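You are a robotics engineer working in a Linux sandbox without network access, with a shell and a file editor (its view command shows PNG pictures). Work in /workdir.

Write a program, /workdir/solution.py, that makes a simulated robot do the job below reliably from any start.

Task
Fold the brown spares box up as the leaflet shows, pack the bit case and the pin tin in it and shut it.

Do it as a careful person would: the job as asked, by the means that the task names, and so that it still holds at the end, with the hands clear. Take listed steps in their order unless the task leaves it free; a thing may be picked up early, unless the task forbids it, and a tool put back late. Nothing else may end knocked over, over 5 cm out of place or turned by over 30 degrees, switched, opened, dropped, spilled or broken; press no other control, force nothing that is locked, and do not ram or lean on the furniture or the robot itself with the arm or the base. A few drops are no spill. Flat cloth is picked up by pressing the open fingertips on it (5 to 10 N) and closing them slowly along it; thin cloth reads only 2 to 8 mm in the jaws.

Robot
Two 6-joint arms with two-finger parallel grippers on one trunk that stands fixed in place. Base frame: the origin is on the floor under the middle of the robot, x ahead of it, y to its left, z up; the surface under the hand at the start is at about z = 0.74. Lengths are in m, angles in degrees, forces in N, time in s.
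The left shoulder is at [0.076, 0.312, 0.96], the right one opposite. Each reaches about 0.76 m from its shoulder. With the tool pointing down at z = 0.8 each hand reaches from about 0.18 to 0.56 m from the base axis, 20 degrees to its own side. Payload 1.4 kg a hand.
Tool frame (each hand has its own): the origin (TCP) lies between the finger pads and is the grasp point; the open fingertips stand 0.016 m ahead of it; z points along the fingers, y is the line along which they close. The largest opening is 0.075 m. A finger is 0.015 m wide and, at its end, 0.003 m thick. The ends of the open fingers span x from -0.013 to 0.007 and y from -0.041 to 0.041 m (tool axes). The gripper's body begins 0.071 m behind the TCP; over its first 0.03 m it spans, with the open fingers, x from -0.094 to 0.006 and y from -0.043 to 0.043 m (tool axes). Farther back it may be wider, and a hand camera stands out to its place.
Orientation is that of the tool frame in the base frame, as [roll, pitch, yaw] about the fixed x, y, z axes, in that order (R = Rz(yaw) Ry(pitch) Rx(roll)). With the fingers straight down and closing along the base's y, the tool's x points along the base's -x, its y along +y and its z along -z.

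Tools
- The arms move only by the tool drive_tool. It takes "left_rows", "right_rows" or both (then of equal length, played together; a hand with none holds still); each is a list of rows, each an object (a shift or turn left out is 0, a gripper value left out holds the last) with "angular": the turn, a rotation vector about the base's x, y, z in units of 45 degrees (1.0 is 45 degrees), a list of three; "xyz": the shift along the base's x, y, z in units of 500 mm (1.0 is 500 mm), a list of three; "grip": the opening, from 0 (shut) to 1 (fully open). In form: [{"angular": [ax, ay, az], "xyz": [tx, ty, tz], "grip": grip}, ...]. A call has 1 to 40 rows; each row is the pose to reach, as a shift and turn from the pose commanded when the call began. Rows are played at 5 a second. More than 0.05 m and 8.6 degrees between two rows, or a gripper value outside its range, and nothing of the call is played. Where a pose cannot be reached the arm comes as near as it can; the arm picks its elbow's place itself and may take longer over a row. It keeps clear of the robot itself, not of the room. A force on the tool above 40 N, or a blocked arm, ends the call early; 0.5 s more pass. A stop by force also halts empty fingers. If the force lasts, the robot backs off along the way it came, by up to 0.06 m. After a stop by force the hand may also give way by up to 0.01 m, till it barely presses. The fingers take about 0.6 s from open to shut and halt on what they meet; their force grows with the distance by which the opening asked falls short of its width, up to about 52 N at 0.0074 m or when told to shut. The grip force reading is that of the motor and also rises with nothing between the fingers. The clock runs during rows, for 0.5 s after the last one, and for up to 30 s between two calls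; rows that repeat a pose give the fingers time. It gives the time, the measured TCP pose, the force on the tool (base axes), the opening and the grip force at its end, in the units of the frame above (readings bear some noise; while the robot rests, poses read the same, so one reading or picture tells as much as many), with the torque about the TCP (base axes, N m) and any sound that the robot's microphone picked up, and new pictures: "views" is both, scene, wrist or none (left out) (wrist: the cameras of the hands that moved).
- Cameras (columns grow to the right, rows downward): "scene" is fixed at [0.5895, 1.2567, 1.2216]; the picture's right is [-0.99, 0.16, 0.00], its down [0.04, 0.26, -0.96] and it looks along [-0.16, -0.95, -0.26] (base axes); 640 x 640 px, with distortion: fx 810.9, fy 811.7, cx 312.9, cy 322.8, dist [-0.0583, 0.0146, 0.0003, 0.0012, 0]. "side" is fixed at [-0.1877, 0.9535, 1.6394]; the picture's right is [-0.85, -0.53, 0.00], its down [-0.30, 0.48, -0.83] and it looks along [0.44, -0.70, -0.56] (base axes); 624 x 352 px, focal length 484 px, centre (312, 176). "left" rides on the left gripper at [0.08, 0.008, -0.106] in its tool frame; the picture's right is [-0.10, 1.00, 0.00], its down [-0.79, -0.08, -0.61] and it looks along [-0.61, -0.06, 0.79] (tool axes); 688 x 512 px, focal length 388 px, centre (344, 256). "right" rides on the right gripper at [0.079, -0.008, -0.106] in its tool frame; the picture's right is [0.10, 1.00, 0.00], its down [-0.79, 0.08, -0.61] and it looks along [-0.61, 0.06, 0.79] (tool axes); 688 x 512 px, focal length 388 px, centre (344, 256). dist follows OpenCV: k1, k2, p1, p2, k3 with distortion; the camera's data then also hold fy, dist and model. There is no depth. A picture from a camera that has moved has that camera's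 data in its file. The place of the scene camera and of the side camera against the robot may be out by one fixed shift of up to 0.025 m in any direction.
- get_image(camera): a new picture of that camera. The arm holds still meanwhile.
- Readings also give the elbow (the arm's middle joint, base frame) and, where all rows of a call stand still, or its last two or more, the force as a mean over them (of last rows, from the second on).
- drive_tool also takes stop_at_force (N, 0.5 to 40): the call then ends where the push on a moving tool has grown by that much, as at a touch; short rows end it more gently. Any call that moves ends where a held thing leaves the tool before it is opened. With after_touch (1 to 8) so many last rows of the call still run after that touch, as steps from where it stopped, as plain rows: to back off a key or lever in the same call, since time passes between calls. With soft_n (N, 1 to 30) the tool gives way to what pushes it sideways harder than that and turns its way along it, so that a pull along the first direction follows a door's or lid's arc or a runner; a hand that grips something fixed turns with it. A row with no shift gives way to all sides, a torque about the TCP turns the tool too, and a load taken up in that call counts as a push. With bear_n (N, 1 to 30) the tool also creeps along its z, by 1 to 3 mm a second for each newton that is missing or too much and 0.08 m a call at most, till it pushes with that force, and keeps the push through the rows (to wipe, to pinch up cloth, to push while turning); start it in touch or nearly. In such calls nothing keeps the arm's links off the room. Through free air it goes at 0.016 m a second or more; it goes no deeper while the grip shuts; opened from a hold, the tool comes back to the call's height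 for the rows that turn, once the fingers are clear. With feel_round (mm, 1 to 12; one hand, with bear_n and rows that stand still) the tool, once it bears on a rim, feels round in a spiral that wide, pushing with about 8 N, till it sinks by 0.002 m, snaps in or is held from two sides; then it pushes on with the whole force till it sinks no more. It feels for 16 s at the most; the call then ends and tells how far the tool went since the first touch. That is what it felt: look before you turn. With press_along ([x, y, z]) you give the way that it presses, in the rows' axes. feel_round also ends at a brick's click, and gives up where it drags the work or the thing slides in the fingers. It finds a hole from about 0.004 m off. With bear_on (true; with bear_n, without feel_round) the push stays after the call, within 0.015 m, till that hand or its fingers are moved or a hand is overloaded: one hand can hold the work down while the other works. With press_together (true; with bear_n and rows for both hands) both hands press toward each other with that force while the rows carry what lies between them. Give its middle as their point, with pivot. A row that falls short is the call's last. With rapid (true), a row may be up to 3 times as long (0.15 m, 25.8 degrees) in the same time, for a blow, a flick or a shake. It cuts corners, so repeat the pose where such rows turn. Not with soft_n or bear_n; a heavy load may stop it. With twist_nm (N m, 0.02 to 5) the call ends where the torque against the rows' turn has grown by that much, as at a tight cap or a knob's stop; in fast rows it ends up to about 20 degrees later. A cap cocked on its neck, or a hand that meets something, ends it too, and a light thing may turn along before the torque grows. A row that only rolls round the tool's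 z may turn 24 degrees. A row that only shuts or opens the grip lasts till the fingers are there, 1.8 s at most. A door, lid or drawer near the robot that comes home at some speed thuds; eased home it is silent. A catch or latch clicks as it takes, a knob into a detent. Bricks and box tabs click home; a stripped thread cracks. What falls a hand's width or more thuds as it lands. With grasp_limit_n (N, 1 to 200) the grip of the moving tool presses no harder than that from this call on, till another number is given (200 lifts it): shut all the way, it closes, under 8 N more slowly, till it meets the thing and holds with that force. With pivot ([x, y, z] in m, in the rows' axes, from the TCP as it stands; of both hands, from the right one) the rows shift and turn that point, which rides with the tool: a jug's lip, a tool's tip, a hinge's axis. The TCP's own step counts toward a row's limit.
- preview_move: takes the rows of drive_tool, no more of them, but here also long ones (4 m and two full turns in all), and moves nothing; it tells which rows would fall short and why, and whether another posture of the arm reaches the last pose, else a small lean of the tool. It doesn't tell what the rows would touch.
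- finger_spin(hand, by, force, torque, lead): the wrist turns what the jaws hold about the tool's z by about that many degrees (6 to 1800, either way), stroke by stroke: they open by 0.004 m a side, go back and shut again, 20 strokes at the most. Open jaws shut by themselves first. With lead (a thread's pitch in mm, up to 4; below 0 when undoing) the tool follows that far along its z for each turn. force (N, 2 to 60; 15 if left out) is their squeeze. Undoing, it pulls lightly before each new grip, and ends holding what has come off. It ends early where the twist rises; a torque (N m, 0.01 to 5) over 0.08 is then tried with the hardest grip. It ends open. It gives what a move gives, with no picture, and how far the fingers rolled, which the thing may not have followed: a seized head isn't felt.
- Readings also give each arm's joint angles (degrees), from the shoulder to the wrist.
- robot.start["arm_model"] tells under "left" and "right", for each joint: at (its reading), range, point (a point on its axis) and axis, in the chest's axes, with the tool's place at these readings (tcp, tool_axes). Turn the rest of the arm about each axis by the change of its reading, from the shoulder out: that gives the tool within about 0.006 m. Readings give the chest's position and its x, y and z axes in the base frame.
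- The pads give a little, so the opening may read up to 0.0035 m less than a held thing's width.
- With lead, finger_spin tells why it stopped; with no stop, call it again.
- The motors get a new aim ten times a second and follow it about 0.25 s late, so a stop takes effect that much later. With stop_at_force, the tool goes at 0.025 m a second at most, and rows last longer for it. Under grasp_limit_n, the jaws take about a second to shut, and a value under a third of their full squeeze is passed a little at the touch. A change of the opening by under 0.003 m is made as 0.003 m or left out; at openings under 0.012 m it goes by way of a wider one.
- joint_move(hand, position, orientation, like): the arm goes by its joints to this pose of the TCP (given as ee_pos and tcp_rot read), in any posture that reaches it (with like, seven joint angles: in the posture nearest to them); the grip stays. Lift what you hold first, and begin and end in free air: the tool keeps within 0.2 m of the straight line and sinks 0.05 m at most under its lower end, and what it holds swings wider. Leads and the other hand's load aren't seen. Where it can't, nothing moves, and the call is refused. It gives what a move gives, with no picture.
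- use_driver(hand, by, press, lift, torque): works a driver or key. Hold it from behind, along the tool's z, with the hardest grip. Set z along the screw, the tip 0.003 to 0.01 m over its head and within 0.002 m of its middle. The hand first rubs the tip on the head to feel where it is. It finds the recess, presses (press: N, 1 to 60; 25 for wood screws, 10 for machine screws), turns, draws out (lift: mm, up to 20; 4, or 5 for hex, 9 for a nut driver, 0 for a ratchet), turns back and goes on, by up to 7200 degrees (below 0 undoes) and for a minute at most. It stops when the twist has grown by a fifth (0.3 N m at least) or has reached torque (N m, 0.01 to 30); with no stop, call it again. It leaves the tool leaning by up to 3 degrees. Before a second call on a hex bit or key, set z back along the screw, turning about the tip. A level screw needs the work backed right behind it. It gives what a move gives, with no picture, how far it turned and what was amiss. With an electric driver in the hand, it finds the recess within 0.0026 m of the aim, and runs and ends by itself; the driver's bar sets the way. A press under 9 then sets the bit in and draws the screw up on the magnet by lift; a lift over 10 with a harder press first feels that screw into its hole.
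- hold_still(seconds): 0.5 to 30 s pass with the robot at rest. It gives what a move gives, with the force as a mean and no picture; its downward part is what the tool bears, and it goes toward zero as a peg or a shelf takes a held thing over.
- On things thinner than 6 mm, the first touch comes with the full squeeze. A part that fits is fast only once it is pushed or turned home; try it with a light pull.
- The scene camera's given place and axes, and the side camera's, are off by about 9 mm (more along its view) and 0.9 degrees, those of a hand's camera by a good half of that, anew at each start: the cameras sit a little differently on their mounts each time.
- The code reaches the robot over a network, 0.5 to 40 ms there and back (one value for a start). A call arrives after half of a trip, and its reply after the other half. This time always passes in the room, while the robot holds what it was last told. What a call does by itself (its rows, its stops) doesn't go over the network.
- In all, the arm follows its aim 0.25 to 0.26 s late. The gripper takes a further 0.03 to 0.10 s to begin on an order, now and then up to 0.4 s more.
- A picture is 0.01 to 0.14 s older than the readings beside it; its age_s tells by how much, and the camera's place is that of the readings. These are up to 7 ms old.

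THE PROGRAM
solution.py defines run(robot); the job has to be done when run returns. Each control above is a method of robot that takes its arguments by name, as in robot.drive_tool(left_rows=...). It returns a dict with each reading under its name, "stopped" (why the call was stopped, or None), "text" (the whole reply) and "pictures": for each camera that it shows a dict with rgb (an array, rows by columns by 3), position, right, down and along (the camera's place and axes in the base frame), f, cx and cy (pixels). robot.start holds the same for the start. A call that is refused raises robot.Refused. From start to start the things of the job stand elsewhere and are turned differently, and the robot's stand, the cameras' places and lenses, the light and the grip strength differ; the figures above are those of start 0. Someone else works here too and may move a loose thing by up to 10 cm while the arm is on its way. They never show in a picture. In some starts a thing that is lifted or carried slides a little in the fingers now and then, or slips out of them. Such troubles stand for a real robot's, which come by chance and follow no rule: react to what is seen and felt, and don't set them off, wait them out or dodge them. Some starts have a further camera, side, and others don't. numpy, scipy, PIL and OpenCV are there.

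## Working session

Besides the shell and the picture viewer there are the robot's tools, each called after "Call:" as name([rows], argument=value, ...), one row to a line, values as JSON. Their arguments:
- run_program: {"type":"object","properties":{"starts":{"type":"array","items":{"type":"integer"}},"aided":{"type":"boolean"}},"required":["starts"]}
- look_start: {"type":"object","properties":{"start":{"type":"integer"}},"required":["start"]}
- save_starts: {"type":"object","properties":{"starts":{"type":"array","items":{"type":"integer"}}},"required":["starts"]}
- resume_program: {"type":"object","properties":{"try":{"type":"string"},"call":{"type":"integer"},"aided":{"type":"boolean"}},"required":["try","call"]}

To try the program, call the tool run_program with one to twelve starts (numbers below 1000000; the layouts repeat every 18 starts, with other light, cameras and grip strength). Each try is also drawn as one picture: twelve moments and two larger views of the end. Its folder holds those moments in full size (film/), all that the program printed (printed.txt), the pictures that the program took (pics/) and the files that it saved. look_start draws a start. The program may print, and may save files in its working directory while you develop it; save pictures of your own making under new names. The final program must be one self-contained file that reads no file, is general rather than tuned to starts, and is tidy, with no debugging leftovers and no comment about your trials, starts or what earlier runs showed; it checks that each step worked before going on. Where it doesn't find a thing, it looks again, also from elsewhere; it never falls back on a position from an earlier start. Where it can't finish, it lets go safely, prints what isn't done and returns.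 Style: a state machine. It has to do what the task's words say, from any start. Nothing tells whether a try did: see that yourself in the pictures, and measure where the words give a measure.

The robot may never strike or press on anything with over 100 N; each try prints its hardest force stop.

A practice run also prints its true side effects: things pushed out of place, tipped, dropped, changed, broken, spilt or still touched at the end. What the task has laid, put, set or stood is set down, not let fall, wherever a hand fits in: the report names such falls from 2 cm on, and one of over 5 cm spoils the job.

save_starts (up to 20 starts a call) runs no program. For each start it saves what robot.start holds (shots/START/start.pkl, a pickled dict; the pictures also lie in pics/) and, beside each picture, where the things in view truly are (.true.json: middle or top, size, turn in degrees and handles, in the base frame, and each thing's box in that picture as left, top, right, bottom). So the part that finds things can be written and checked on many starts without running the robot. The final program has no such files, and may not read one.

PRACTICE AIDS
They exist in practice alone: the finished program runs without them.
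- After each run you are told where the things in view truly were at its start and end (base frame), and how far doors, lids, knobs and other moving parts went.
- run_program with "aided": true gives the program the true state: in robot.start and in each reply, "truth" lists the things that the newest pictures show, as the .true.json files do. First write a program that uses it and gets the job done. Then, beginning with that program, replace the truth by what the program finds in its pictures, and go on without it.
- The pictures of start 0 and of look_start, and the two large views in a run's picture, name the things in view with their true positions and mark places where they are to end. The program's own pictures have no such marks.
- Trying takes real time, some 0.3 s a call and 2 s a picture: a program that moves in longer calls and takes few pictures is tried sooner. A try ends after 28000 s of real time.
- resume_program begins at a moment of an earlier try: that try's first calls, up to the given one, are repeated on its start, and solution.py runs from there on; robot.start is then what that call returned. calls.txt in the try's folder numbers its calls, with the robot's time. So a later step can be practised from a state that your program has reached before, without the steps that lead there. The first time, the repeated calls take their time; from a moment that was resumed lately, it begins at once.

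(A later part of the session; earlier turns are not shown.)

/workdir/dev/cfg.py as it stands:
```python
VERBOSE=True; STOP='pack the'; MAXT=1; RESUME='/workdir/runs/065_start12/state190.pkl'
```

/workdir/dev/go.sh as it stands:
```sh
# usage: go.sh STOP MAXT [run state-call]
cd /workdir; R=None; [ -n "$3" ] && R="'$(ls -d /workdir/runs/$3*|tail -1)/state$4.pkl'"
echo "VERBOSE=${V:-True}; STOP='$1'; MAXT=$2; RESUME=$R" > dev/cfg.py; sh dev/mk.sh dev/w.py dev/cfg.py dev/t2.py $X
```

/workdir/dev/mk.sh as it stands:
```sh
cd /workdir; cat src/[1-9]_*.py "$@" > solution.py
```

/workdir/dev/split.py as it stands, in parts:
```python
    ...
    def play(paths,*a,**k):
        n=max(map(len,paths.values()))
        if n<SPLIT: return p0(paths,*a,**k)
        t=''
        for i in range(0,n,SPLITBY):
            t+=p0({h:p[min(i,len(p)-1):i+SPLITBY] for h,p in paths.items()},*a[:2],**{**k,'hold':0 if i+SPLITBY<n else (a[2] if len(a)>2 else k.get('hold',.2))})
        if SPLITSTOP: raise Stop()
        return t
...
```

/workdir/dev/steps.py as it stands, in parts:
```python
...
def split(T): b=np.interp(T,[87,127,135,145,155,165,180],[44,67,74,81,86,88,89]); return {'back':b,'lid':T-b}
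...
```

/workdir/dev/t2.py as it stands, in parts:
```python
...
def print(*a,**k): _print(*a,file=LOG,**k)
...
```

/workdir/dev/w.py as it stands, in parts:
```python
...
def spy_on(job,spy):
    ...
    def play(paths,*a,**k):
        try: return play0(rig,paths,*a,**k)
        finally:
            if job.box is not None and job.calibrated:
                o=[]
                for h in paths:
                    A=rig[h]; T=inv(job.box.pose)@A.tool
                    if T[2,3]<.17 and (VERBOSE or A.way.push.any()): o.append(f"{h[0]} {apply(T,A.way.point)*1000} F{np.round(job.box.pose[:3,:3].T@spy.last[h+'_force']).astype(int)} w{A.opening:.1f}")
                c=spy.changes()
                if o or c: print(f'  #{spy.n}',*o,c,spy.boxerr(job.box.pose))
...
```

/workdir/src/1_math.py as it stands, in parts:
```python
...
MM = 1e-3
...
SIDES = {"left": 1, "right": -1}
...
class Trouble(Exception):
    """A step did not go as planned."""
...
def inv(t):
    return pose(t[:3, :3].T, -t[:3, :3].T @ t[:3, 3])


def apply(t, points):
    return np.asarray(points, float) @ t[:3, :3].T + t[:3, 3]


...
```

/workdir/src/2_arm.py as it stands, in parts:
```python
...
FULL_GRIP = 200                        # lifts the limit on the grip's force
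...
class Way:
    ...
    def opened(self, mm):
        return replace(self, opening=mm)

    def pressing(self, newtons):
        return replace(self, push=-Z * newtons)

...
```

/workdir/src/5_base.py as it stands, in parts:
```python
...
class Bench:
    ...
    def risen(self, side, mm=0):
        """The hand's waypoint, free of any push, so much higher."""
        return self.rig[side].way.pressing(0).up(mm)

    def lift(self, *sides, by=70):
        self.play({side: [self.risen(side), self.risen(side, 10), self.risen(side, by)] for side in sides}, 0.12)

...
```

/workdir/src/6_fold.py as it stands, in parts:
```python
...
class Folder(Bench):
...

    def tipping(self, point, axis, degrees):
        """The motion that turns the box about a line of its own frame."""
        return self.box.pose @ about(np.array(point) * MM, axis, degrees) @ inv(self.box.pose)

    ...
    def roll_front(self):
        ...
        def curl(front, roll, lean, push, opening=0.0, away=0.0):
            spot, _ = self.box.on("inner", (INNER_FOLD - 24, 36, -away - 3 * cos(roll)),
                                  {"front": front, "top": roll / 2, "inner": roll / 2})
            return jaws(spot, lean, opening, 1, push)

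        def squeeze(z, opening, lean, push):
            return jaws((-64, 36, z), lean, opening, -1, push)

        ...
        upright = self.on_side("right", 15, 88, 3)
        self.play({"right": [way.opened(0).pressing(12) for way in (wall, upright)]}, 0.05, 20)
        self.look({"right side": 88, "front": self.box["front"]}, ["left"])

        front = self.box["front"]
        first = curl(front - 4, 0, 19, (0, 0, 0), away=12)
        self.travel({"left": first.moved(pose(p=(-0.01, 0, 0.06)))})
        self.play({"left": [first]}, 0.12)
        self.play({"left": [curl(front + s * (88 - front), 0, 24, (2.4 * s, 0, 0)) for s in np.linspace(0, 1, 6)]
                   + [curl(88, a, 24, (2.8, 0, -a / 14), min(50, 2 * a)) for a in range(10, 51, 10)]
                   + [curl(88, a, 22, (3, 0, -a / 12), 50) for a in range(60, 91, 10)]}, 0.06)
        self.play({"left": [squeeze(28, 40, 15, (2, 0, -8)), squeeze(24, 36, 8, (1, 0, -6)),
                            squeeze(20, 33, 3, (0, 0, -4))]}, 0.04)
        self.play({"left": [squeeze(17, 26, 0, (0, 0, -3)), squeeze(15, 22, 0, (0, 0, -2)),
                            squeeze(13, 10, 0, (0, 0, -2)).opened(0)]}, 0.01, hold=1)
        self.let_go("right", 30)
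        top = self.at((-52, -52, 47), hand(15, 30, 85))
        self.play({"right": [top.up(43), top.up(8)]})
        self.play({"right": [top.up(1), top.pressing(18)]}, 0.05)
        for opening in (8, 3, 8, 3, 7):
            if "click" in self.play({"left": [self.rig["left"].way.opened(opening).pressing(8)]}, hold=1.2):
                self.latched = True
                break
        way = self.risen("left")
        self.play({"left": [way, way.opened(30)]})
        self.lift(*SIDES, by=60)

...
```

Call:
resume_program(try="065_start12", call=190, aided=true)

```text
start 12: the program ran to its end; ended at 403 s after 17 calls; force stops 0; side effects: spares inner is still touched; spares right side is still touched; picture: runs/066_start12/film.png
truly, at the start (base frame, m): brown spares box middle [0.295, 0.058, 0.741], turned -96.0 degrees; bit case middle [0.466, -0.145, 0.749], turned 157.0 degrees; brown spares box inside top [0.297, 0.058, 0.743], turned -96.0 degrees; pin tin middle [0.35, 0.321, 0.749], turned 86.0 degrees; box leaflet middle [0.427, -0.424, 0.873], turned -83.0 degrees; brown spares box left side middle [0.307, 0.17, 0.741], turned to 0.0 degrees (shut 90.0, open 0.0); brown spares box left back ear middle [0.389, 0.162, 0.741], turned to 0.0 degrees (shut 90.0, open 0.0); brown spares box left front ear middle [0.222, 0.179, 0.741], turned to -0.0 degrees (shut 90.0, open 0.0); brown spares box left lid wing middle [0.469, 0.143, 0.741], turned to 0.0 degrees (shut 90.0, open 0.0); brown spares box back wall middle [0.378, 0.049, 0.741], turned to -0.0 degrees (shut 90.0, open 0.0); brown spares box front wall middle [0.212, 0.066, 0.741], turned to -0.0 degrees (shut 90.0, open 0.0); brown spares box lid middle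 [0.456, 0.041, 0.741], turned to -0.0 degrees (shut 90.0, open 0.0); brown spares box wall top middle [0.188, 0.069, 0.741], turned to -0.0 degrees (shut 90.0, open 0.0); brown spares box inner wall middle [0.163, 0.072, 0.741], turned to 0.0 degrees (shut 90.0, open 0.0); brown spares box lid flap middle [0.529, 0.034, 0.741], turned to 0.0 degrees (shut 90.0, open 0.0); brown spares box right side middle [0.284, -0.055, 0.741], turned to 0.0 degrees (shut 90.0, open 0.0)
truly, at the end (base frame, m): brown spares box middle [0.39, 0.086, 0.741], turned -93.0 degrees; bit case middle [0.466, -0.145, 0.749], turned 157.0 degrees; brown spares box inside top [0.392, 0.086, 0.743], turned -93.0 degrees; pin tin middle [0.341, 0.376, 0.749], turned 15.0 degrees; brown spares box right side middle [0.386, -0.006, 0.763], turned to 88.1 degrees (shut 90.0, open 0.0); brown spares box left front ear middle [0.34, 0.157, 0.767], turned to 100.2 degrees (shut 90.0, open 0.0); brown spares box wall top middle [0.333, 0.089, 0.786], turned to 55.1 degrees (shut 90.0, open 0.0); brown spares box inner wall middle [0.356, 0.088, 0.793], turned to 19.0 degrees (shut 90.0, open 0.0); brown spares box front wall middle [0.329, 0.089, 0.763], turned to 91.6 degrees (shut 90.0, open 0.0); brown spares box right back ear middle [0.451, 0.014, 0.764], turned to 76.1 degrees (shut 90.0, open 0.0); brown spares box right front ear middle [0.339, 0.022, 0.764], turned to 111.8 degrees (shut 90.0, open 0.0); brown spares box left side middle [0.395, 0.181, 0.763], turned to 81.7 degrees (shut 90.0, open 0.0); brown spares box back wall middle [0.473, 0.082, 0.741], turned to 0.1 degrees (shut 90.0, open 0.0); brown spares box left back ear middle [0.455, 0.153, 0.766], turned to 82.3 degrees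 (shut 90.0, open 0.0); brown spares box right lid wing middle [0.549, -0.025, 0.742], turned to 0.5 degrees (shut 90.0, open 0.0); brown spares box lid middle [0.551, 0.078, 0.742], turned to -0.0 degrees (shut 90.0, open 0.0)
truly, parts that move: brown spares box left side turns from 90 (shut) to 0 (open) degrees: 0 at the start, 0 to 81.7 on the way, 81.7 at the end; brown spares box left back ear turns from 90 (shut) to 0 (open) degrees: 0 at the start, 0 to 82.6 on the way, 82.3 at the end; brown spares box left front ear turns from 90 (shut) to 0 (open) degrees: -0 at the start, -0 to 100.2 on the way, 100.2 at the end; brown spares box left lid wing turns from 90 (shut) to 0 (open) degrees: 0 at the start, 0 to 0 on the way, 0 at the end; brown spares box back wall turns from 90 (shut) to 0 (open) degrees: -0 at the start, -0.4 to 1.1 on the way, 0.1 at the end; brown spares box front wall turns from 90 (shut) to 0 (open) degrees: -0 at the start, -0 to 91.6 on the way, 91.6 at the end; brown spares box lid turns from 90 (shut) to 0 (open) degrees: -0 at the start, -0.1 to 1 on the way, -0 at the end; brown spares box wall top turns from 90 (shut) to 0 (open) degrees: -0 at the start, -0 to 55.1 on the way, 55.1 at the end
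calls 207 real 32 troubles None   #207 l [-31.6  37.7  53.8] F[-2 -1  6] w49.9 ls=82 wt=55 box[1 -1 -1]
```

```bash
cd /workdir; cat $(ls -d runs/*|tail -1)/log.txt | cut -c1-170
```

```text
== #190 t=382 real=0 bc [ 457.7 -152.6] err[ 0.8 -2.8] -2 pt [345.6 370.2] err[-1.4  1.6] -0
roll the front over until its tabs click
  #191 r [ 15.4 -94.   85.3] F[-1  0  0] w30.0  box[-1 0 0]
  #193 r [ 16.7 -93.7  18. ] F[0 1 0] w30.0  box[-1 0 0]
  #194 r [ 16.8 -93.6  17. ] F[1 0 1] w2.0 rs=84 box[-1 2 0]
  #195 r [ 15.2 -92.3  14.3] F[-1  0 11] w2.0 rs=88 box[-1 2 0]
   refine 210 0.97
  #197 t=392 saw [386.7  78.4] -3.6 box[-1 -2 -0] rs=93/88 front=52/50 
  #198 l [-133.1   33.   105.8] F[1 0 1] w0.0  box[-1 -2 -0]
  #199 l [-122.4   35.8   45.3] F[ 1  0 -1] w0.0  box[-1 -2 -0]
  #200 l [-103.2   36.8   62.7] F[ 0 -1  0] w0.0 fw=60 box[-1 -2 -0]
  #201 l [-82.7  36.   72.7] F[ 0 -1 -1] w0.0 fw=73 iw=2 box[-1 -2 -0]
  #202 l [-63.3  36.1  77.6] F[-1  1 -2] w0.0 fw=88 lfe=89 box[-1 -2 -0] t1
  #203 l [-52.8  37.1  78.9] F[1 0 2] w39.8 fw=91 iw=7 lfe=92 rfe=93 wt=8 box[1 -1 -1]
  #204 l [-49.1  38.   72.3] F[-4  0  2] w49.5 iw=10 rfe=99 wt=12 box[1 -1 -1]
  #205 l [-40.1  37.7  66.6] F[-5  1  4] w49.5 iw=12 lfe=96 rfe=109 wt=30 box[1 -1 -1]
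  #206 l [-34.2  37.9  59.1] F[-4  0  9] w49.5 iw=18 lfe=100 rfe=112 wt=43 box[1 -1 -1]
  #207 l [-31.6  37.7  53.8] F[-2 -1  6] w49.9 ls=82 wt=55 box[1 -1 -1]
```

```bash
cd /workdir; cat > solution.py <<'E'
def run(robot):
    for c in ('left','right','scene'): robot.get_image(camera=c)
E
```

```text
(no output)
```

Call:
resume_program(try="065_start12", call=200)

```text
start 12: the program ran to its end; ended at 399 s after 3 calls; force stops 0; side effects: spares roll is still touched; spares inner is still touched; spares right side is still touched; picture: runs/067_start12/film.png
truly, at the start (base frame, m): brown spares box middle [0.295, 0.058, 0.741], turned -96.0 degrees; bit case middle [0.466, -0.145, 0.749], turned 157.0 degrees; brown spares box inside top [0.297, 0.058, 0.743], turned -96.0 degrees; pin tin middle [0.35, 0.321, 0.749], turned 86.0 degrees; box leaflet middle [0.427, -0.424, 0.873], turned -83.0 degrees; brown spares box left side middle [0.307, 0.17, 0.741], turned to 0.0 degrees (shut 90.0, open 0.0); brown spares box left back ear middle [0.389, 0.162, 0.741], turned to 0.0 degrees (shut 90.0, open 0.0); brown spares box left front ear middle [0.222, 0.179, 0.741], turned to -0.0 degrees (shut 90.0, open 0.0); brown spares box left lid wing middle [0.469, 0.143, 0.741], turned to 0.0 degrees (shut 90.0, open 0.0); brown spares box back wall middle [0.378, 0.049, 0.741], turned to -0.0 degrees (shut 90.0, open 0.0); brown spares box front wall middle [0.212, 0.066, 0.741], turned to -0.0 degrees (shut 90.0, open 0.0); brown spares box lid middle [0.456, 0.041, 0.741], turned to -0.0 degrees (shut 90.0, open 0.0); brown spares box wall top middle [0.188, 0.069, 0.741], turned to -0.0 degrees (shut 90.0, open 0.0);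 brown spares box inner wall middle [0.163, 0.072, 0.741], turned to 0.0 degrees (shut 90.0, open 0.0); brown spares box lid flap middle [0.529, 0.034, 0.741], turned to 0.0 degrees (shut 90.0, open 0.0); brown spares box right side middle [0.284, -0.055, 0.741], turned to 0.0 degrees (shut 90.0, open 0.0)
truly, at the end (base frame, m): brown spares box middle [0.393, 0.085, 0.741], turned -94.0 degrees; bit case middle [0.466, -0.145, 0.749], turned 157.0 degrees; brown spares box inside top [0.395, 0.085, 0.743], turned -94.0 degrees; pin tin middle [0.341, 0.376, 0.749], turned 15.0 degrees; brown spares box right side middle [0.386, -0.007, 0.763], turned to 88.1 degrees (shut 90.0, open 0.0); brown spares box right front ear middle [0.349, 0.015, 0.764], turned to 136.2 degrees (shut 90.0, open 0.0); brown spares box left front ear middle [0.344, 0.159, 0.768], turned to 99.3 degrees (shut 90.0, open 0.0); brown spares box wall top middle [0.334, 0.089, 0.788], turned to 8.3 degrees (shut 90.0, open 0.0); brown spares box inner wall middle [0.339, 0.089, 0.812], turned to 1.4 degrees (shut 90.0, open 0.0); brown spares box right back ear middle [0.452, 0.012, 0.764], turned to 76.1 degrees (shut 90.0, open 0.0); brown spares box front wall middle [0.332, 0.089, 0.763], turned to 92.4 degrees (shut 90.0, open 0.0); brown spares box left side middle [0.4, 0.181, 0.763], turned to 77.0 degrees (shut 90.0, open 0.0); brown spares box back wall middle [0.476, 0.079, 0.741], turned to 0.1 degrees (shut 90.0, open 0.0); brown spares box right lid wing middle [0.549, -0.029, 0.742], turned to 0.5 degrees (shut 90.0, open 0.0); brown spares box left back ear middle [0.459, 0.154, 0.768], turned to 82.3 degrees (shut 90.0, open 0.0); brown spares box lid middle [0.554, 0.074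, 0.742], turned to -0.0 degrees (shut 90.0, open 0.0)
truly, parts that move: brown spares box left side turns from 90 (shut) to 0 (open) degrees: 0 at the start, 0 to 77.4 on the way, 77 at the end; brown spares box left back ear turns from 90 (shut) to 0 (open) degrees: 0 at the start, 0 to 82.4 on the way, 82.3 at the end; brown spares box left front ear turns from 90 (shut) to 0 (open) degrees: -0 at the start, -0 to 99.3 on the way, 99.3 at the end; brown spares box left lid wing turns from 90 (shut) to 0 (open) degrees: 0 at the start, 0 to 0 on the way, 0 at the end; brown spares box back wall turns from 90 (shut) to 0 (open) degrees: -0 at the start, -0 to 0.2 on the way, 0.1 at the end; brown spares box front wall turns from 90 (shut) to 0 (open) degrees: -0 at the start, -0 to 92.4 on the way, 92.4 at the end; brown spares box lid turns from 90 (shut) to 0 (open) degrees: -0 at the start, -0 to 0.2 on the way, -0 at the end; brown spares box wall top turns from 90 (shut) to 0 (open) degrees: -0 at the start, -0 to 8.3 on the way, 8.3 at the end
```

```bash
cd /workdir; ls runs/067*/pics; python3 -c "
import cv2,glob,numpy as np
f=sorted(glob.glob('runs/067*/pics/*.png'))[-3:]
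im=[cv2.imread(x) for x in f]; print(f)
l=[i for i,x in zip(im,f) if 'left' in x][0]; r=[i for i,x in zip(im,f) if 'right' in x][0]
cv2.imwrite('/tmp/v.png',np.hstack([l,r]))"
```

```text
244_left.json
244_left.png
245_right.json
245_right.png
246_scene.json
246_scene.png
['runs/067_start12/pics/244_left.png', 'runs/067_start12/pics/245_right.png', 'runs/067_start12/pics/246_scene.png']
```

View /tmp/v.png

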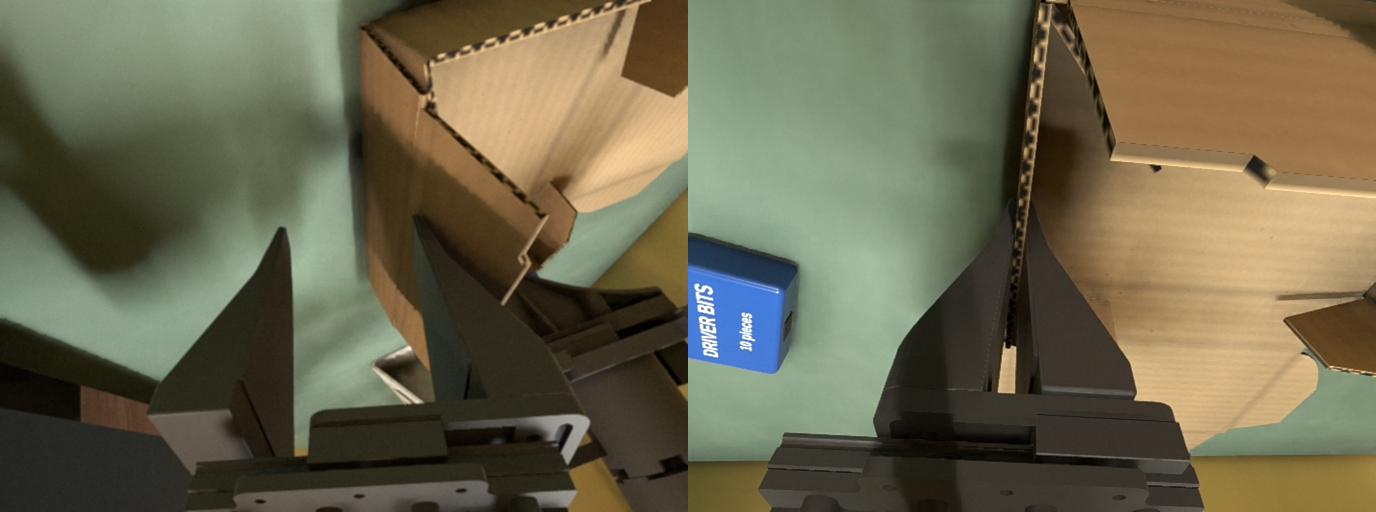

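```bash
cd /workdir; python3 - <<'E'
p='src/6_fold.py'; s=open(p).read()
old=s[s.index('        self.play({"left": [curl(front + s * (88 - front)'):s.index('        self.play({"left": [squeeze(28, 40')]
new='''        self.play({"left": [curl(front + s * (88 - front), 0, 24, (2.4 * s, 0, 0)) for s in np.linspace(0, 1, 6)]}, 0.06)
        self.play({"left": [curl(88, a, 24, (4.2, 0, 0), 2.5 * a) for a in (5, 10, 15, 20)]}, 0.04, hold=0.4)
        self.play({"left": [curl(88, a, 23, (5.4 - a / 38, 0, (30 - a) / 8), 50) for a in range(30, 91, 10)]}, 0.04)
        if self.reached("left")[0] < -42:
            raise Trouble("the front has not rolled over")
'''
s=s.replace(old,new)
s=s.replace('''    def tipping(self''','''    def reached(self, side):
        """Where the hand's working point has got to, in the box frame (mm)."""
        return apply(inv(self.box.pose) @ self.rig[side].tool, self.rig[side].way.point) / MM

    def tipping(self''')
open(p,'w').write(s)
E
V=False sh dev/go.sh 'pack the' 1 065 190
```

```text
(no output)
```

Call:
resume_program(try="065_start12", call=190, aided=true)

```text
start 12: the program ran to its end; ended at 458 s after 43 calls; force stops 0; side effects: none; picture: runs/068_start12/film.png
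truly, at the start (base frame, m): brown spares box middle [0.295, 0.058, 0.741], turned -96.0 degrees; bit case middle [0.466, -0.145, 0.749], turned 157.0 degrees; brown spares box inside top [0.297, 0.058, 0.743], turned -96.0 degrees; pin tin middle [0.35, 0.321, 0.749], turned 86.0 degrees; box leaflet middle [0.427, -0.424, 0.873], turned -83.0 degrees; brown spares box left side middle [0.307, 0.17, 0.741], turned to 0.0 degrees (shut 90.0, open 0.0); brown spares box left back ear middle [0.389, 0.162, 0.741], turned to 0.0 degrees (shut 90.0, open 0.0); brown spares box left front ear middle [0.222, 0.179, 0.741], turned to -0.0 degrees (shut 90.0, open 0.0); brown spares box left lid wing middle [0.469, 0.143, 0.741], turned to 0.0 degrees (shut 90.0, open 0.0); brown spares box back wall middle [0.378, 0.049, 0.741], turned to -0.0 degrees (shut 90.0, open 0.0); brown spares box front wall middle [0.212, 0.066, 0.741], turned to -0.0 degrees (shut 90.0, open 0.0); brown spares box lid middle [0.456, 0.041, 0.741], turned to -0.0 degrees (shut 90.0, open 0.0); brown spares box wall top middle [0.188, 0.069, 0.741], turned to -0.0 degrees (shut 90.0, open 0.0); brown spares box inner wall middle [0.163, 0.072, 0.741], turned to 0.0 degrees (shut 90.0, open 0.0); brown spares box lid flap middle [0.529, 0.034, 0.741], turned to 0.0 degrees (shut 90.0, open 0.0); brown spares box right side middle [0.284, -0.055, 0.741], turned to 0.0 degrees (shut 90.0, open 0.0)
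truly, at the end (base frame, m): brown spares box middle [0.376, 0.094, 0.742], turned -91.0 degrees; bit case middle [0.466, -0.145, 0.749], turned 157.0 degrees; brown spares box inside top [0.378, 0.094, 0.743], turned -91.0 degrees; pin tin middle [0.341, 0.376, 0.749], turned 15.0 degrees; brown spares box right side middle [0.375, -0.002, 0.763], turned to 78.8 degrees (shut 90.0, open 0.0); brown spares box left front ear middle [0.311, 0.166, 0.768], turned to 72.1 degrees (shut 90.0, open 0.0); brown spares box inner wall middle [0.287, 0.095, 0.782], turned to 64.5 degrees (shut 90.0, open 0.0); brown spares box right back ear middle [0.439, 0.02, 0.767], turned to 75.9 degrees (shut 90.0, open 0.0); brown spares box right front ear middle [0.316, 0.026, 0.768], turned to 87.3 degrees (shut 90.0, open 0.0); brown spares box wall top middle [0.274, 0.096, 0.763], turned to 39.6 degrees (shut 90.0, open 0.0); brown spares box front wall middle [0.295, 0.095, 0.751], turned to 25.4 degrees (shut 90.0, open 0.0); brown spares box left side middle [0.378, 0.19, 0.763], turned to 77.4 degrees (shut 90.0, open 0.0); brown spares box back wall middle [0.46, 0.092, 0.742], turned to -0.1 degrees (shut 90.0, open 0.0); brown spares box left back ear middle [0.439, 0.165, 0.768], turned to 82.1 degrees (shut 90.0, open 0.0); brown spares box right lid wing middle [0.538, -0.012, 0.742], turned to 0.6 degrees (shut 90.0, open 0.0); brown spares box lid middle [0.538, 0.091, 0.742], turned to -0.1 degrees (shut 90.0, open 0.0)
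truly, parts that move: brown spares box left side turns from 90 (shut) to 0 (open) degrees: 0 at the start, 0 to 88.2 on the way, 77.4 at the end; brown spares box left back ear turns from 90 (shut) to 0 (open) degrees: 0 at the start, 0 to 82.4 on the way, 82.1 at the end; brown spares box left front ear turns from 90 (shut) to 0 (open) degrees: -0 at the start, -0 to 98.7 on the way, 72.1 at the end; brown spares box left lid wing turns from 90 (shut) to 0 (open) degrees: 0 at the start, 0 to 0.2 on the way, 0.2 at the end; brown spares box back wall turns from 90 (shut) to 0 (open) degrees: -0 at the start, -0.1 to 1.3 on the way, -0.1 at the end; brown spares box front wall turns from 90 (shut) to 0 (open) degrees: -0 at the start, -0 to 91.3 on the way, 25.4 at the end; brown spares box lid turns from 90 (shut) to 0 (open) degrees: -0 at the start, -0.2 to 1.2 on the way, -0.1 at the end; brown spares box wall top turns from 90 (shut) to 0 (open) degrees: -0 at the start, -0 to 73.9 on the way, 39.6 at the end
calls 233 real 131 troubles 1   #233 fw=25 iw=64 rs=79 wt=40 box[0 -1 -0]
```

```bash
cd /workdir; cat $(ls -d runs/*|tail -1)/log.txt | cut -c1-170
```

```text
== #190 t=382 real=0 bc [ 457.7 -152.6] err[ 0.8 -2.8] -2 pt [345.6 370.2] err[-1.4  1.6] -0
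roll the front over until its tabs click
  #194 rs=84 box[-1 2 0]
  #195 r [ 13.7 -92.1  14.1] F[-1 -1 11] w2.0 rs=88 box[-1 2 0]
   refine 212 0.98
  #197 t=392 saw [386.5  78.4] -3.5 box[-0 -2 -0] rs=93/88 front=52/50 
  #200 l [-64.1  36.4  77.3] F[-4  2  0] w0.0 fw=87 iw=2 lfe=89 box[-0 -2 -0] t1
  #201 l [-46.4  36.4  84.2] F[-2  1  1] w50.3 fw=91 iw=10 lfe=92 rfe=96 wt=11 box[2 -1 -1]
  #202 l [-22.4  37.1  59.6] F[ 0 -2  5] w50.7 iw=27 lfe=99 ls=79 rfe=106 wt=43 box[2 -1 -1]
  #203 l [-60.6  35.7  21.5] F[1 0 3] w30.8 iw=68 lfe=92 ls=87 rfe=90 wt=69 box[2 -1 -1]
  #204 l [-60.6  34.1  18.1] F[1 1 6] w9.0 iw=111 lfe=90 box[2 -1 -1]
  #208 r [-54.7 -54.1  45.3] F[ 1  1 18] w0.0  box[2 -1 -1] t1
  #209 l [-61.3  34.6  17.6] F[-1  1 11] w8.6  box[2 -1 -1] t1
  #210 l [-61.4  34.6  17.6] F[-1  1 13] w8.6 wt=70 box[2 -1 -1] t1
  #211 l [-61.4  34.6  17.6] F[-1  2 12] w8.6  box[2 -1 -1] t1
  #212 l [-61.5  34.6  17.6] F[-1  0 12] w8.6  box[2 -1 -1] t1
  #213 l [-61.5  34.5  17.6] F[ 0  2 10] w8.6  box[2 -1 -1] t1
  #214 fw=89 iw=81 wt=74 box[2 -1 -1]
  #215 fw=86 iw=83 rs=86 wt=54 box[-16 4 -0] t10
  #216 fw=52 iw=65 lfe=87 ls=78 rfe=87 rs=79 wt=40 box[-13 3 1]
   refine 466 0.99
  #218 t=434 saw [375.1  83.4] -2.7 box[-1 -1 0] front=57/52 top=13/40 inner=94/65 ls=82/78 rs=85/79 
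== #218 t=434 real=99 bc [ 459.3 -150.2] err[ 0.4 -5.5] -0 pt [345.6 370.2] err[-1.4  1.6] -0
roll the front over until its tabs click
  #222 rs=86 box[-1 3 0]
  #223 r [ 14.7 -91.7  13.7] F[-1 -1 11] w2.0 rs=88 box[-1 3 0]
   refine 204 0.98
  #225 t=445 saw [374.1  86.9] -2.4 box[0 -1 -0] rs=93/88 front=59/52 
  #228 l [-53.5  33.2  84.7] F[-1  1  0] w0.0  box[0 -1 -0]
  #229 l [-34.9  30.4  94.3] F[0 0 0] w49.9  box[0 -1 -0]
  #230 l [-52.   40.2  38.3] F[-1 -2  3] w49.9 fw=10 iw=74 lfe=72 wt=50 box[0 -1 -0]
  trouble: the front has not rolled over
  #233 fw=25 iw=64 rs=79 wt=40 box[0 -1 -0]
```

```bash
cd /workdir; python3 - <<'E'
p='src/6_fold.py'; s=open(p).read()
old=s[s.index('        for opening in (8, 3, 8, 3, 7):'):s.index('        self.lift(*SIDES, by=60)')]
new='''        for newtons in (14, 9, 6, 30, 9, 4):
            if "click" in self.play({"left": [self.rig["left"].way.pressing(8)]}, hold=1.2, grasp_limit_n=newtons):
                self.latched = True
                break
        way = self.risen("left")
        self.play({"left": [way, way.opened(30)]}, grasp_limit_n=FULL_GRIP)
'''
s=s.replace(old,new)
open(p,'w').write(s)
p='dev/w.py'; s=open(p).read()
s=s.replace("w{A.opening:.1f}\")","w{A.opening:.1f}/{spy.last[h+'_gripper_force']:.0f}\")")
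open(p,'w').write(s)
E
V=False sh dev/go.sh 'fold the back' 1 065 190
```

```text
(no output)
```

Call:
resume_program(try="065_start12", call=190, aided=true)

```text
start 12: the program ran to its end; ended at 459 s after 44 calls; force stops 0; side effects: none; picture: runs/069_start12/film.png
truly, at the start (base frame, m): brown spares box middle [0.295, 0.058, 0.741], turned -96.0 degrees; bit case middle [0.466, -0.145, 0.749], turned 157.0 degrees; brown spares box inside top [0.297, 0.058, 0.743], turned -96.0 degrees; pin tin middle [0.35, 0.321, 0.749], turned 86.0 degrees; box leaflet middle [0.427, -0.424, 0.873], turned -83.0 degrees; brown spares box left side middle [0.307, 0.17, 0.741], turned to 0.0 degrees (shut 90.0, open 0.0); brown spares box left back ear middle [0.389, 0.162, 0.741], turned to 0.0 degrees (shut 90.0, open 0.0); brown spares box left front ear middle [0.222, 0.179, 0.741], turned to -0.0 degrees (shut 90.0, open 0.0); brown spares box left lid wing middle [0.469, 0.143, 0.741], turned to 0.0 degrees (shut 90.0, open 0.0); brown spares box back wall middle [0.378, 0.049, 0.741], turned to -0.0 degrees (shut 90.0, open 0.0); brown spares box front wall middle [0.212, 0.066, 0.741], turned to -0.0 degrees (shut 90.0, open 0.0); brown spares box lid middle [0.456, 0.041, 0.741], turned to -0.0 degrees (shut 90.0, open 0.0); brown spares box wall top middle [0.188, 0.069, 0.741], turned to -0.0 degrees (shut 90.0, open 0.0); brown spares box inner wall middle [0.163, 0.072, 0.741], turned to 0.0 degrees (shut 90.0, open 0.0); brown spares box lid flap middle [0.529, 0.034, 0.741], turned to 0.0 degrees (shut 90.0, open 0.0); brown spares box right side middle [0.284, -0.055, 0.741], turned to 0.0 degrees (shut 90.0, open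 0.0)
truly, at the end (base frame, m): brown spares box middle [0.378, 0.098, 0.742], turned -92.0 degrees; bit case middle [0.466, -0.145, 0.749], turned 157.0 degrees; brown spares box inside top [0.38, 0.098, 0.743], turned -92.0 degrees; pin tin middle [0.341, 0.376, 0.749], turned 15.0 degrees; brown spares box right side middle [0.375, 0.003, 0.763], turned to 78.8 degrees (shut 90.0, open 0.0); brown spares box left front ear middle [0.314, 0.171, 0.768], turned to 73.2 degrees (shut 90.0, open 0.0); brown spares box inner wall middle [0.288, 0.101, 0.782], turned to 64.9 degrees (shut 90.0, open 0.0); brown spares box right back ear middle [0.44, 0.024, 0.767], turned to 75.9 degrees (shut 90.0, open 0.0); brown spares box right front ear middle [0.316, 0.031, 0.768], turned to 87.1 degrees (shut 90.0, open 0.0); brown spares box wall top middle [0.276, 0.102, 0.763], turned to 40.4 degrees (shut 90.0, open 0.0); brown spares box front wall middle [0.297, 0.101, 0.751], turned to 25.1 degrees (shut 90.0, open 0.0); brown spares box left side middle [0.381, 0.194, 0.763], turned to 77.4 degrees (shut 90.0, open 0.0); brown spares box back wall middle [0.461, 0.096, 0.742], turned to 0.0 degrees (shut 90.0, open 0.0); brown spares box left back ear middle [0.442, 0.169, 0.768], turned to 82.1 degrees (shut 90.0, open 0.0); brown spares box right lid wing middle [0.538, -0.01, 0.742], turned to 0.5 degrees (shut 90.0, open 0.0); brown spares box lid middle [0.539, 0.093, 0.742], turned to -0.1 degrees (shut 90.0, open 0.0)
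truly, parts that move: brown spares box left side turns from 90 (shut) to 0 (open) degrees: 0 at the start, 0 to 88.2 on the way, 77.4 at the end; brown spares box left back ear turns from 90 (shut) to 0 (open) degrees: 0 at the start, 0 to 82.4 on the way, 82.1 at the end; brown spares box left front ear turns from 90 (shut) to 0 (open) degrees: -0 at the start, -0 to 98.3 on the way, 73.2 at the end; brown spares box left lid wing turns from 90 (shut) to 0 (open) degrees: 0 at the start, 0 to 0 on the way, 0 at the end; brown spares box back wall turns from 90 (shut) to 0 (open) degrees: -0 at the start, -0.1 to 1.4 on the way, 0 at the end; brown spares box front wall turns from 90 (shut) to 0 (open) degrees: -0 at the start, -0 to 91.3 on the way, 25.1 at the end; brown spares box lid turns from 90 (shut) to 0 (open) degrees: -0 at the start, -0.2 to 1.3 on the way, -0.1 at the end; brown spares box wall top turns from 90 (shut) to 0 (open) degrees: -0 at the start, -0 to 71.5 on the way, 40.4 at the end
calls 234 real 131 troubles 1   #234 fw=25 iw=65 rs=79 wt=40 box[1 -2 -0]
```

```bash
cd /workdir; cat $(ls -d runs/*|tail -1)/log.txt | cut -c1-170
```

```text
== #190 t=382 real=0 bc [ 457.7 -152.6] err[ 0.8 -2.8] -2 pt [345.6 370.2] err[-1.4  1.6] -0
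roll the front over until its tabs click
  #194 rs=84 box[-1 2 0]
  #195 r [ 13.8 -92.3  14.2] F[-1 -1 11] w2.0/54 rs=88 box[-1 2 0]
   refine 215 0.99
  #197 t=392 saw [386.1  78.5] -3.5 box[0 -2 -0] rs=92/88 front=53/50 
  #200 l [-63.9  36.9  76.6] F[-2  0 -1] w0.0/38 fw=87 iw=2 lfe=89 box[0 -2 -0]
  #201 l [-45.   36.2  85.3] F[-2  1  2] w50.3/0 fw=91 iw=10 lfe=92 rfe=96 wt=12 box[2 -1 -1]
  #202 l [-21.4  37.1  59.8] F[ 0 -1  6] w50.7/1 iw=30 lfe=98 ls=79 rfe=106 wt=41 box[2 -1 -1]
  #203 l [-59.   35.7  24.3] F[0 0 4] w32.8/1 iw=68 lfe=94 ls=86 rfe=93 wt=62 box[2 -1 -1]
  #204 l [-60.5  34.3  18.4] F[1 1 6] w9.0/30 iw=111 lfe=90 ls=88 rfe=90 wt=69 box[2 -1 -1]
  #208 r [-54.3 -54.1  45.3] F[ 1  0 18] w0.0/40  box[2 -1 -1] t1
  #209 l [-61.   34.9  17.6] F[ 0  1 12] w8.6/30  box[2 -1 -1] t1
  #210 l [-61.   34.9  17.6] F[ 0  1 12] w8.6/30  box[2 -1 -1] t1
  #211 l [-61.1  34.9  17.6] F[ 0  0 11] w8.6/30  box[2 -1 -1] t1
  #212 l [-61.1  34.9  17.6] F[ 0  1 12] w8.6/30  box[2 -1 -1] t1
  #213 l [-61.1  34.9  17.6] F[ 0  0 12] w8.6/30  box[2 -1 -1] t1
  #214 l [-61.1  34.9  17.6] F[ 0  2 12] w8.6/30  box[2 -1 -0] t1
  #215 fw=89 iw=102 wt=72 box[2 -1 -0]
  #216 fw=86 iw=85 ls=86 rs=86 wt=52 box[-15 4 1] t10
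  #217 fw=52 iw=65 lfe=87 ls=78 rfe=87 rs=79 wt=40 box[-10 8 -0]
   refine 459 0.92
  #219 t=435 saw [377.3  88. ] -3.7 box[-1 -1 0] front=50/52 top=85/40 inner=95/65 ls=82/78 rs=86/79 
== #219 t=435 real=100 bc [ 459.2 -150.8] err[ 0.2 -5. ] -1 pt [345.6 370.2] err[-1.4  1.6] -0
roll the front over until its tabs click
  #223 rs=86 box[-2 2 0]
  #224 r [ 13.5 -92.   13. ] F[ 0 -1 10] w2.0/54 rs=88 box[-2 2 0]
   refine 228 0.99
  #226 t=446 saw [375.7  92. ] -3.4 box[-0 -2 -0] rs=90/88 front=53/52 
  #229 l [-53.6  34.1  84.5] F[0 0 0] w0.0/42  box[-0 -2 -0]
  #230 l [-33.3  29.6  96.1] F[1 1 1] w49.9/0  box[-0 -2 -0]
  #231 l [-51.4  39.6  39. ] F[-2 -1  2] w49.9/1 fw=10 iw=74 lfe=73 wt=51 box[1 -2 -0]
  trouble: the front has not rolled over
  #234 fw=25 iw=65 rs=79 wt=40 box[1 -2 -0]
```

```bash
cd /workdir; cat > solution.py <<'E'
def run(robot):
    def go(w,n=5,**k):
        r=robot.drive_tool(left_rows=[{'grip':w/75}]*n,**k)
        t={x['name'][17:]:x.get('now') for x in r['truth']}
        print(w,k,r['left_grip_width'],r['left_gripper_force'],t.get('inner wall'),t.get('wall top'),[l for l in r['text'].split('\n') if not l.startswith(('t:','left_','right_','chest','head p'))])
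    go(0); go(0,grasp_limit_n=200); go(0,grasp_limit_n=12); go(4,grasp_limit_n=12); go(0,grasp_limit_n=12); go(8,grasp_limit_n=200); go(7); go(12); go(8); go(0)
E
```

```text
(no output)
```

Call:
resume_program(try="069_start12", call=208, aided=true)

```text
start 12: the program ran to its end; ended at 430 s after 10 calls; force stops 0; side effects: spares front is still touched; spares roll is still touched; spares inner is still touched; picture: runs/070_start12/film.png
truly, at the start (base frame, m): brown spares box middle [0.295, 0.058, 0.741], turned -96.0 degrees; bit case middle [0.466, -0.145, 0.749], turned 157.0 degrees; brown spares box inside top [0.297, 0.058, 0.743], turned -96.0 degrees; pin tin middle [0.35, 0.321, 0.749], turned 86.0 degrees; box leaflet middle [0.427, -0.424, 0.873], turned -83.0 degrees; brown spares box left side middle [0.307, 0.17, 0.741], turned to 0.0 degrees (shut 90.0, open 0.0); brown spares box left back ear middle [0.389, 0.162, 0.741], turned to 0.0 degrees (shut 90.0, open 0.0); brown spares box left front ear middle [0.222, 0.179, 0.741], turned to -0.0 degrees (shut 90.0, open 0.0); brown spares box left lid wing middle [0.469, 0.143, 0.741], turned to 0.0 degrees (shut 90.0, open 0.0); brown spares box back wall middle [0.378, 0.049, 0.741], turned to -0.0 degrees (shut 90.0, open 0.0); brown spares box front wall middle [0.212, 0.066, 0.741], turned to -0.0 degrees (shut 90.0, open 0.0); brown spares box lid middle [0.456, 0.041, 0.741], turned to -0.0 degrees (shut 90.0, open 0.0); brown spares box wall top middle [0.188, 0.069, 0.741], turned to -0.0 degrees (shut 90.0, open 0.0); brown spares box inner wall middle [0.163, 0.072, 0.741], turned to 0.0 degrees (shut 90.0, open 0.0); brown spares box lid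 flap middle [0.529, 0.034, 0.741], turned to 0.0 degrees (shut 90.0, open 0.0); brown spares box right side middle [0.284, -0.055, 0.741], turned to 0.0 degrees (shut 90.0, open 0.0)
truly, at the end (base frame, m): brown spares box middle [0.39, 0.086, 0.742], turned -92.0 degrees; bit case middle [0.466, -0.145, 0.749], turned 157.0 degrees; brown spares box inside top [0.391, 0.086, 0.744], turned -92.0 degrees; pin tin middle [0.341, 0.376, 0.749], turned 15.0 degrees; brown spares box left front ear middle [0.334, 0.154, 0.764], turned to 89.6 degrees (shut 90.0, open 0.0); brown spares box right front ear middle [0.328, 0.024, 0.764], turned to 89.6 degrees (shut 90.0, open 0.0); brown spares box inner wall middle [0.334, 0.089, 0.765], turned to 109.0 degrees (shut 90.0, open 0.0); brown spares box front wall middle [0.328, 0.089, 0.763], turned to 90.0 degrees (shut 90.0, open 0.0); brown spares box wall top middle [0.331, 0.089, 0.786], turned to 71.2 degrees (shut 90.0, open 0.0); brown spares box right side middle [0.386, -0.006, 0.764], turned to 88.2 degrees (shut 90.0, open 0.0); brown spares box left side middle [0.393, 0.178, 0.764], turned to 88.2 degrees (shut 90.0, open 0.0); brown spares box left back ear middle [0.454, 0.152, 0.765], turned to 82.3 degrees (shut 90.0, open 0.0); brown spares box right back ear middle [0.451, 0.015, 0.765], turned to 76.0 degrees (shut 90.0, open 0.0); brown spares box back wall middle [0.473, 0.083, 0.743], turned to -0.5 degrees (shut 90.0, open 0.0); brown spares box lid middle [0.551, 0.08, 0.743], turned to -0.1 degrees (shut 90.0, open 0.0); brown spares box right lid wing middle [0.549, -0.023, 0.743], turned to 0.5 degrees (shut 90.0, open 0.0)
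truly, parts that move: brown spares box left side turns from 90 (shut) to 0 (open) degrees: 0 at the start, 0 to 88.2 on the way, 88.2 at the end; brown spares box left back ear turns from 90 (shut) to 0 (open) degrees: 0 at the start, 0 to 82.4 on the way, 82.3 at the end; brown spares box left front ear turns from 90 (shut) to 0 (open) degrees: -0 at the start, -0 to 98.3 on the way, 89.6 at the end; brown spares box left lid wing turns from 90 (shut) to 0 (open) degrees: 0 at the start, 0 to 0 on the way, 0 at the end; brown spares box back wall turns from 90 (shut) to 0 (open) degrees: -0 at the start, -0.5 to 0.2 on the way, -0.5 at the end; brown spares box front wall turns from 90 (shut) to 0 (open) degrees: -0 at the start, -0 to 91.3 on the way, 90 at the end; brown spares box lid turns from 90 (shut) to 0 (open) degrees: -0 at the start, -0.1 to 0.2 on the way, -0.1 at the end; brown spares box wall top turns from 90 (shut) to 0 (open) degrees: -0 at the start, -0 to 71.2 on the way, 71.2 at the end
0 {} 0.0086 29.7 110.5 69.6 ["left joints allow a turn about the tool's z of: [50.0, -190.0]"]
0 {'grasp_limit_n': 200} 0.0086 29.6 110.4 69.6 ["left joints allow a turn about the tool's z of: [50.0, -190.0]"]
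0 {'grasp_limit_n': 12} 0.0086 30.3 110.4 69.7 ["left joints allow a turn about the tool's z of: [50.0, -190.0]"]
4 {'grasp_limit_n': 12} 0.0086 30.2 110.3 69.7 ["left joints allow a turn about the tool's z of: [50.0, -190.0]"]
0 {'grasp_limit_n': 12} 0.0086 29.9 110.3 69.8 ["left joints allow a turn about the tool's z of: [50.0, -190.0]"]
8 {'grasp_limit_n': 200} 0.0086 30.1 110.3 69.8 ["left joints allow a turn about the tool's z of: [50.0, -190.0]"]
7 {} 0.0086 29.5 110.2 69.8 ["left joints allow a turn about the tool's z of: [50.0, -190.0]"]
12 {} 0.0117 0.4 106.6 70.8 ["left joints allow a turn about the tool's z of: [50.0, -190.0]"]
8 {} 0.0097 11.8 107.3 70.6 ["left joints allow a turn about the tool's z of: [50.0, -190.0]"]
0 {} 0.0086 52.1 109.0 71.2 ["left joints allow a turn about the tool's z of: [50.0, -190.0]"]
```

```bash
cd /workdir; cat $(ls -d runs/*|tail -1)/printed.txt | cut -c1-250
```

```text
0 {} 0.0086 29.7 110.5 69.6 ["left joints allow a turn about the tool's z of: [50.0, -190.0]"]
0 {'grasp_limit_n': 200} 0.0086 29.6 110.4 69.6 ["left joints allow a turn about the tool's z of: [50.0, -190.0]"]
0 {'grasp_limit_n': 12} 0.0086 30.3 110.4 69.7 ["left joints allow a turn about the tool's z of: [50.0, -190.0]"]
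4 {'grasp_limit_n': 12} 0.0086 30.2 110.3 69.7 ["left joints allow a turn about the tool's z of: [50.0, -190.0]"]
0 {'grasp_limit_n': 12} 0.0086 29.9 110.3 69.8 ["left joints allow a turn about the tool's z of: [50.0, -190.0]"]
8 {'grasp_limit_n': 200} 0.0086 30.1 110.3 69.8 ["left joints allow a turn about the tool's z of: [50.0, -190.0]"]
7 {} 0.0086 29.5 110.2 69.8 ["left joints allow a turn about the tool's z of: [50.0, -190.0]"]
12 {} 0.0117 0.4 106.6 70.8 ["left joints allow a turn about the tool's z of: [50.0, -190.0]"]
8 {} 0.0097 11.8 107.3 70.6 ["left joints allow a turn about the tool's z of: [50.0, -190.0]"]
0 {} 0.0086 52.1 109.0 71.2 ["left joints allow a turn about the tool's z of: [50.0, -190.0]"]
```

```bash
cd /workdir; grep -v "^  #\|refine" runs/064*/log.txt | cut -c1-100; grep -v "^  #\|refine" runs/062*/log.txt | cut -c1-100; ls runs/070*; sed -n '195,210p' runs/069*/calls.txt
```

```text
== #53 t=68 real=0 bc [ 458.  -153.4] err[ 0.3 -2.1] -2 pt [354.8 317.6] err[3.9 0.3] -0
put the box in place
== #66 t=88 real=24 bc [ 457.1 -153.8] err[ 0.9 -1.4] -1 pt [354.8 317.6] err[3.9 0.3] -0
move the pin tin out of the way
== #79 t=118 real=54 bc [ 456.9 -153.3] err[ 1.3 -1.8] -1 pt [345.6 370.2] err[-1.4  1.6] -0
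lift the left side
== #89 t=138 real=80 bc [ 457.8 -152.9] err[ 0.7 -2.5] -1 pt [345.6 370.2] err[-1.4  1.6] -0
fold the left side up
  trouble: out of reach
== #106 t=171 real=116 bc [ 458.9 -151.5] err[ 0.2 -4.2] -0 pt [345.6 370.2] err[-1.4  1.6] -0
lift the right side
== #116 t=192 real=138 bc [ 456.7 -152.8] err[ 1.7 -2.1] -1 pt [345.6 370.2] err[-1.4  1.6] -0
fold the right side up
== #126 t=218 real=167 bc [ 459.  -150.8] err[ 0.4 -4.9] -1 pt [345.6 370.2] err[-1.4  1.6] -0
fold the left ears in
== #143 t=270 real=230 bc [ 457.1 -153. ] err[ 1.3 -2.2] -1 pt [345.6 370.2] err[-1.4  1.6] -0
fold the right ears in
== #160 t=322 real=295 bc [ 457.1 -152.7] err[ 1.4 -2.4] -0 pt [345.6 370.2] err[-1.4  1.6] -0
put the box in place
== #171 t=339 real=314 bc [ 458.7 -152.4] err[ 0.  -3.3] -1 pt [345.6 370.2] err[-1.4  1.6] -0
fold the front up
  trouble: the left hand cannot reach
== #0 t=0 real=0
find the blank
cal rms 1.05 17 [ 1.4  0.3  0.1 -1.6 -0.8 -1.9] [-1.   0.1  0.2  2.7  2.8  0.4]
off [-2.8 -5.6] -1.6
== #53 t=68 real=77 bc [ 458.  -153.4] err[ 0.3 -2.1] -2 pt [354.8 317.6] err[3.9 0.3] -0
put the box in place
== #61 t=83 real=96 bc [ 456.9 -153.2] err[ 1.3 -1.9] -1 pt [354.7 316.1] err[2.4 0.3] -0
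put the box in place
== #69 t=97 real=113 bc [ 459.5 -152. ] err[-0.5 -4. ] -1 pt [354.7 316.1] err[2.4 0.3] -0
put the box in place
== #77 t=110 real=131 bc [ 458.8 -151.7] err[ 0.3 -4. ] -1 pt [354.7 316.1] err[2.4 0.3] -0
put the box in place
== #85 t=124 real=148 bc [ 459.2 -152.4] err[-0.4 -3.6] -1 pt [354.7 317.5] err[3.7 0.5] -1
put the box in place
== #93 t=138 real=166 bc [ 458.6 -151.9] err[ 0.4 -3.7] -0 pt [354.7 317.5] err[3.7 0.5] -1
put the box in place
== #101 t=151 real=182 bc [ 458.7 -152.8] err[-0.1 -3. ] -1 pt [354.7 317.5] err[3.7 0.5] -1
put the box in place
== #109 t=165 real=199 bc [ 457.9 -153.1] err[ 0.5 -2.4] -1 pt [354.7 317.5] err[3.7 0.5] -1
put the box in place
== #117 t=178 real=216 bc [ 458.6 -152.2] err[ 0.2 -3.4] -0 pt [354.4 317.5] err[3.8 0.7] -1
put the box in place
== #125 t=192 real=231 bc [ 457.6 -152.8] err[ 0.9 -2.5] -1 pt [354.4 317.5] err[3.8 0.7] -1
put the box in place
== #133 t=205 real=248 bc [ 459.3 -151.8] err[-0.2 -4.1] -1 pt [354.6 316.6] err[2.9 0.5] 0
put the box in place
== #141 t=218 real=263 bc [ 459.3 -151.8] err[-0.2 -4.1] -1 pt [354.5 317. ] err[3.3 0.6] 1
put the box in place
== #149 t=232 real=280 bc [ 458.4 -152.7] err[ 0.2 -2.9] -1 pt [354.5 317. ] err[3.3 0.6] 1
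put the box in place
== #157 t=245 real=299 bc [ 458.7 -152.8] err[-0.1 -3. ] -1 pt [354.5 317. ] err[3.3 0.6] 1
move the pin tin out of the way
== #170 t=275 real=334 bc [ 457.  -153.3] err[ 1.3 -1.8] -1 pt [346.4 370.8] err[-1.7  1.4] 0
put the box in place
== #178 t=288 real=351 bc [ 458.7 -152.8] err[-0.1 -3. ] -0 pt [346.4 370.8] err[-1.7  1.4] 0
== #179 t=294 real=356 bc [ 458.7 -152.8] err[-0.1 -3. ] -0 pt [346.4 370.8] err[-1.7  1.4] 0
== #179 t=294 real=356 bc [ 458.7 -152.8] err[-0.1 -3. ] -0 pt [346.4 370.8] err[-1.7  1.4] 0
== #179 t=294 real=356 bc [ 458.7 -152.8] err[-0.1 -3. ] -0 pt [346.4 370.8] err[-1.7  1.4] 0
== #179 t=294 real=356 bc [ 458.7 -152.8] err[-0.1 -3. ] -0 pt [346.4 370.8] err[-1.7  1.4] 0
== #179 t=294 real=356 bc [ 458.7 -152.8] err[-0.1 -3. ] -0 pt [346.4 370.8] err[-1.7  1.4] 0
== #179 t=294 real=356 bc [ 458.7 -152.8] err[-0.1 -3. ] -0 pt [346.4 370.8] err[-1.7  1.4] 0
== #179 t=294 real=356 bc [ 458.7 -152.8] err[-0.1 -3. ] -0 pt [346.4 370.8] err[-1.7  1.4] 0
== #179 t=294 real=356 bc [ 458.7 -152.8] err[-0.1 -3. ] -0 pt [346.4 370.8] err[-1.7  1.4] 0
calls.txt
film
film.png
printed.txt
solution.py
195 390.2 s drive_tool
196 391.6 s drive_tool
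197 391.6 s get_image
198 393.7 s drive_tool
199 395.0 s drive_tool
200 397.2 s drive_tool
201 398.9 s drive_tool
202 401.1 s drive_tool
203 402.8 s drive_tool
204 406.1 s drive_tool
205 408.5 s drive_tool
206 410.2 s drive_tool
207 412.4 s drive_tool
208 414.9 s drive_tool
209 417.2 s drive_tool
210 419.2 s drive_tool
```

```bash
cd /workdir; cat > solution.py <<'E'
def run(robot):
    def go(*w,n=4,**k):
        r=robot.drive_tool(left_rows=[{'grip':x/75} for x in w+w[-1:]*n],**k)
        t={x['name'][17:]:x.get('now') for x in r['truth']}
        print(w,k,r['left_grip_width'],r['left_gripper_force'],t.get('inner wall'),t.get('wall top'),'click' in r['text'])
    go(22); go(16.5,11,5.5,0); go(8); go(14); go(0); go(5); go(8); go(14); go(0); go(8); go(14); go(0); go(2,4,6,8); go(14); go(0,grasp_limit_n=30); go(0,grasp_limit_n=15); go(4); go(0,grasp_limit_n=200); go(22,grasp_limit_n=200);  go(16.5,11,5.5,0,grasp_limit_n=200); go(8)
E
```

```text
(no output)
```

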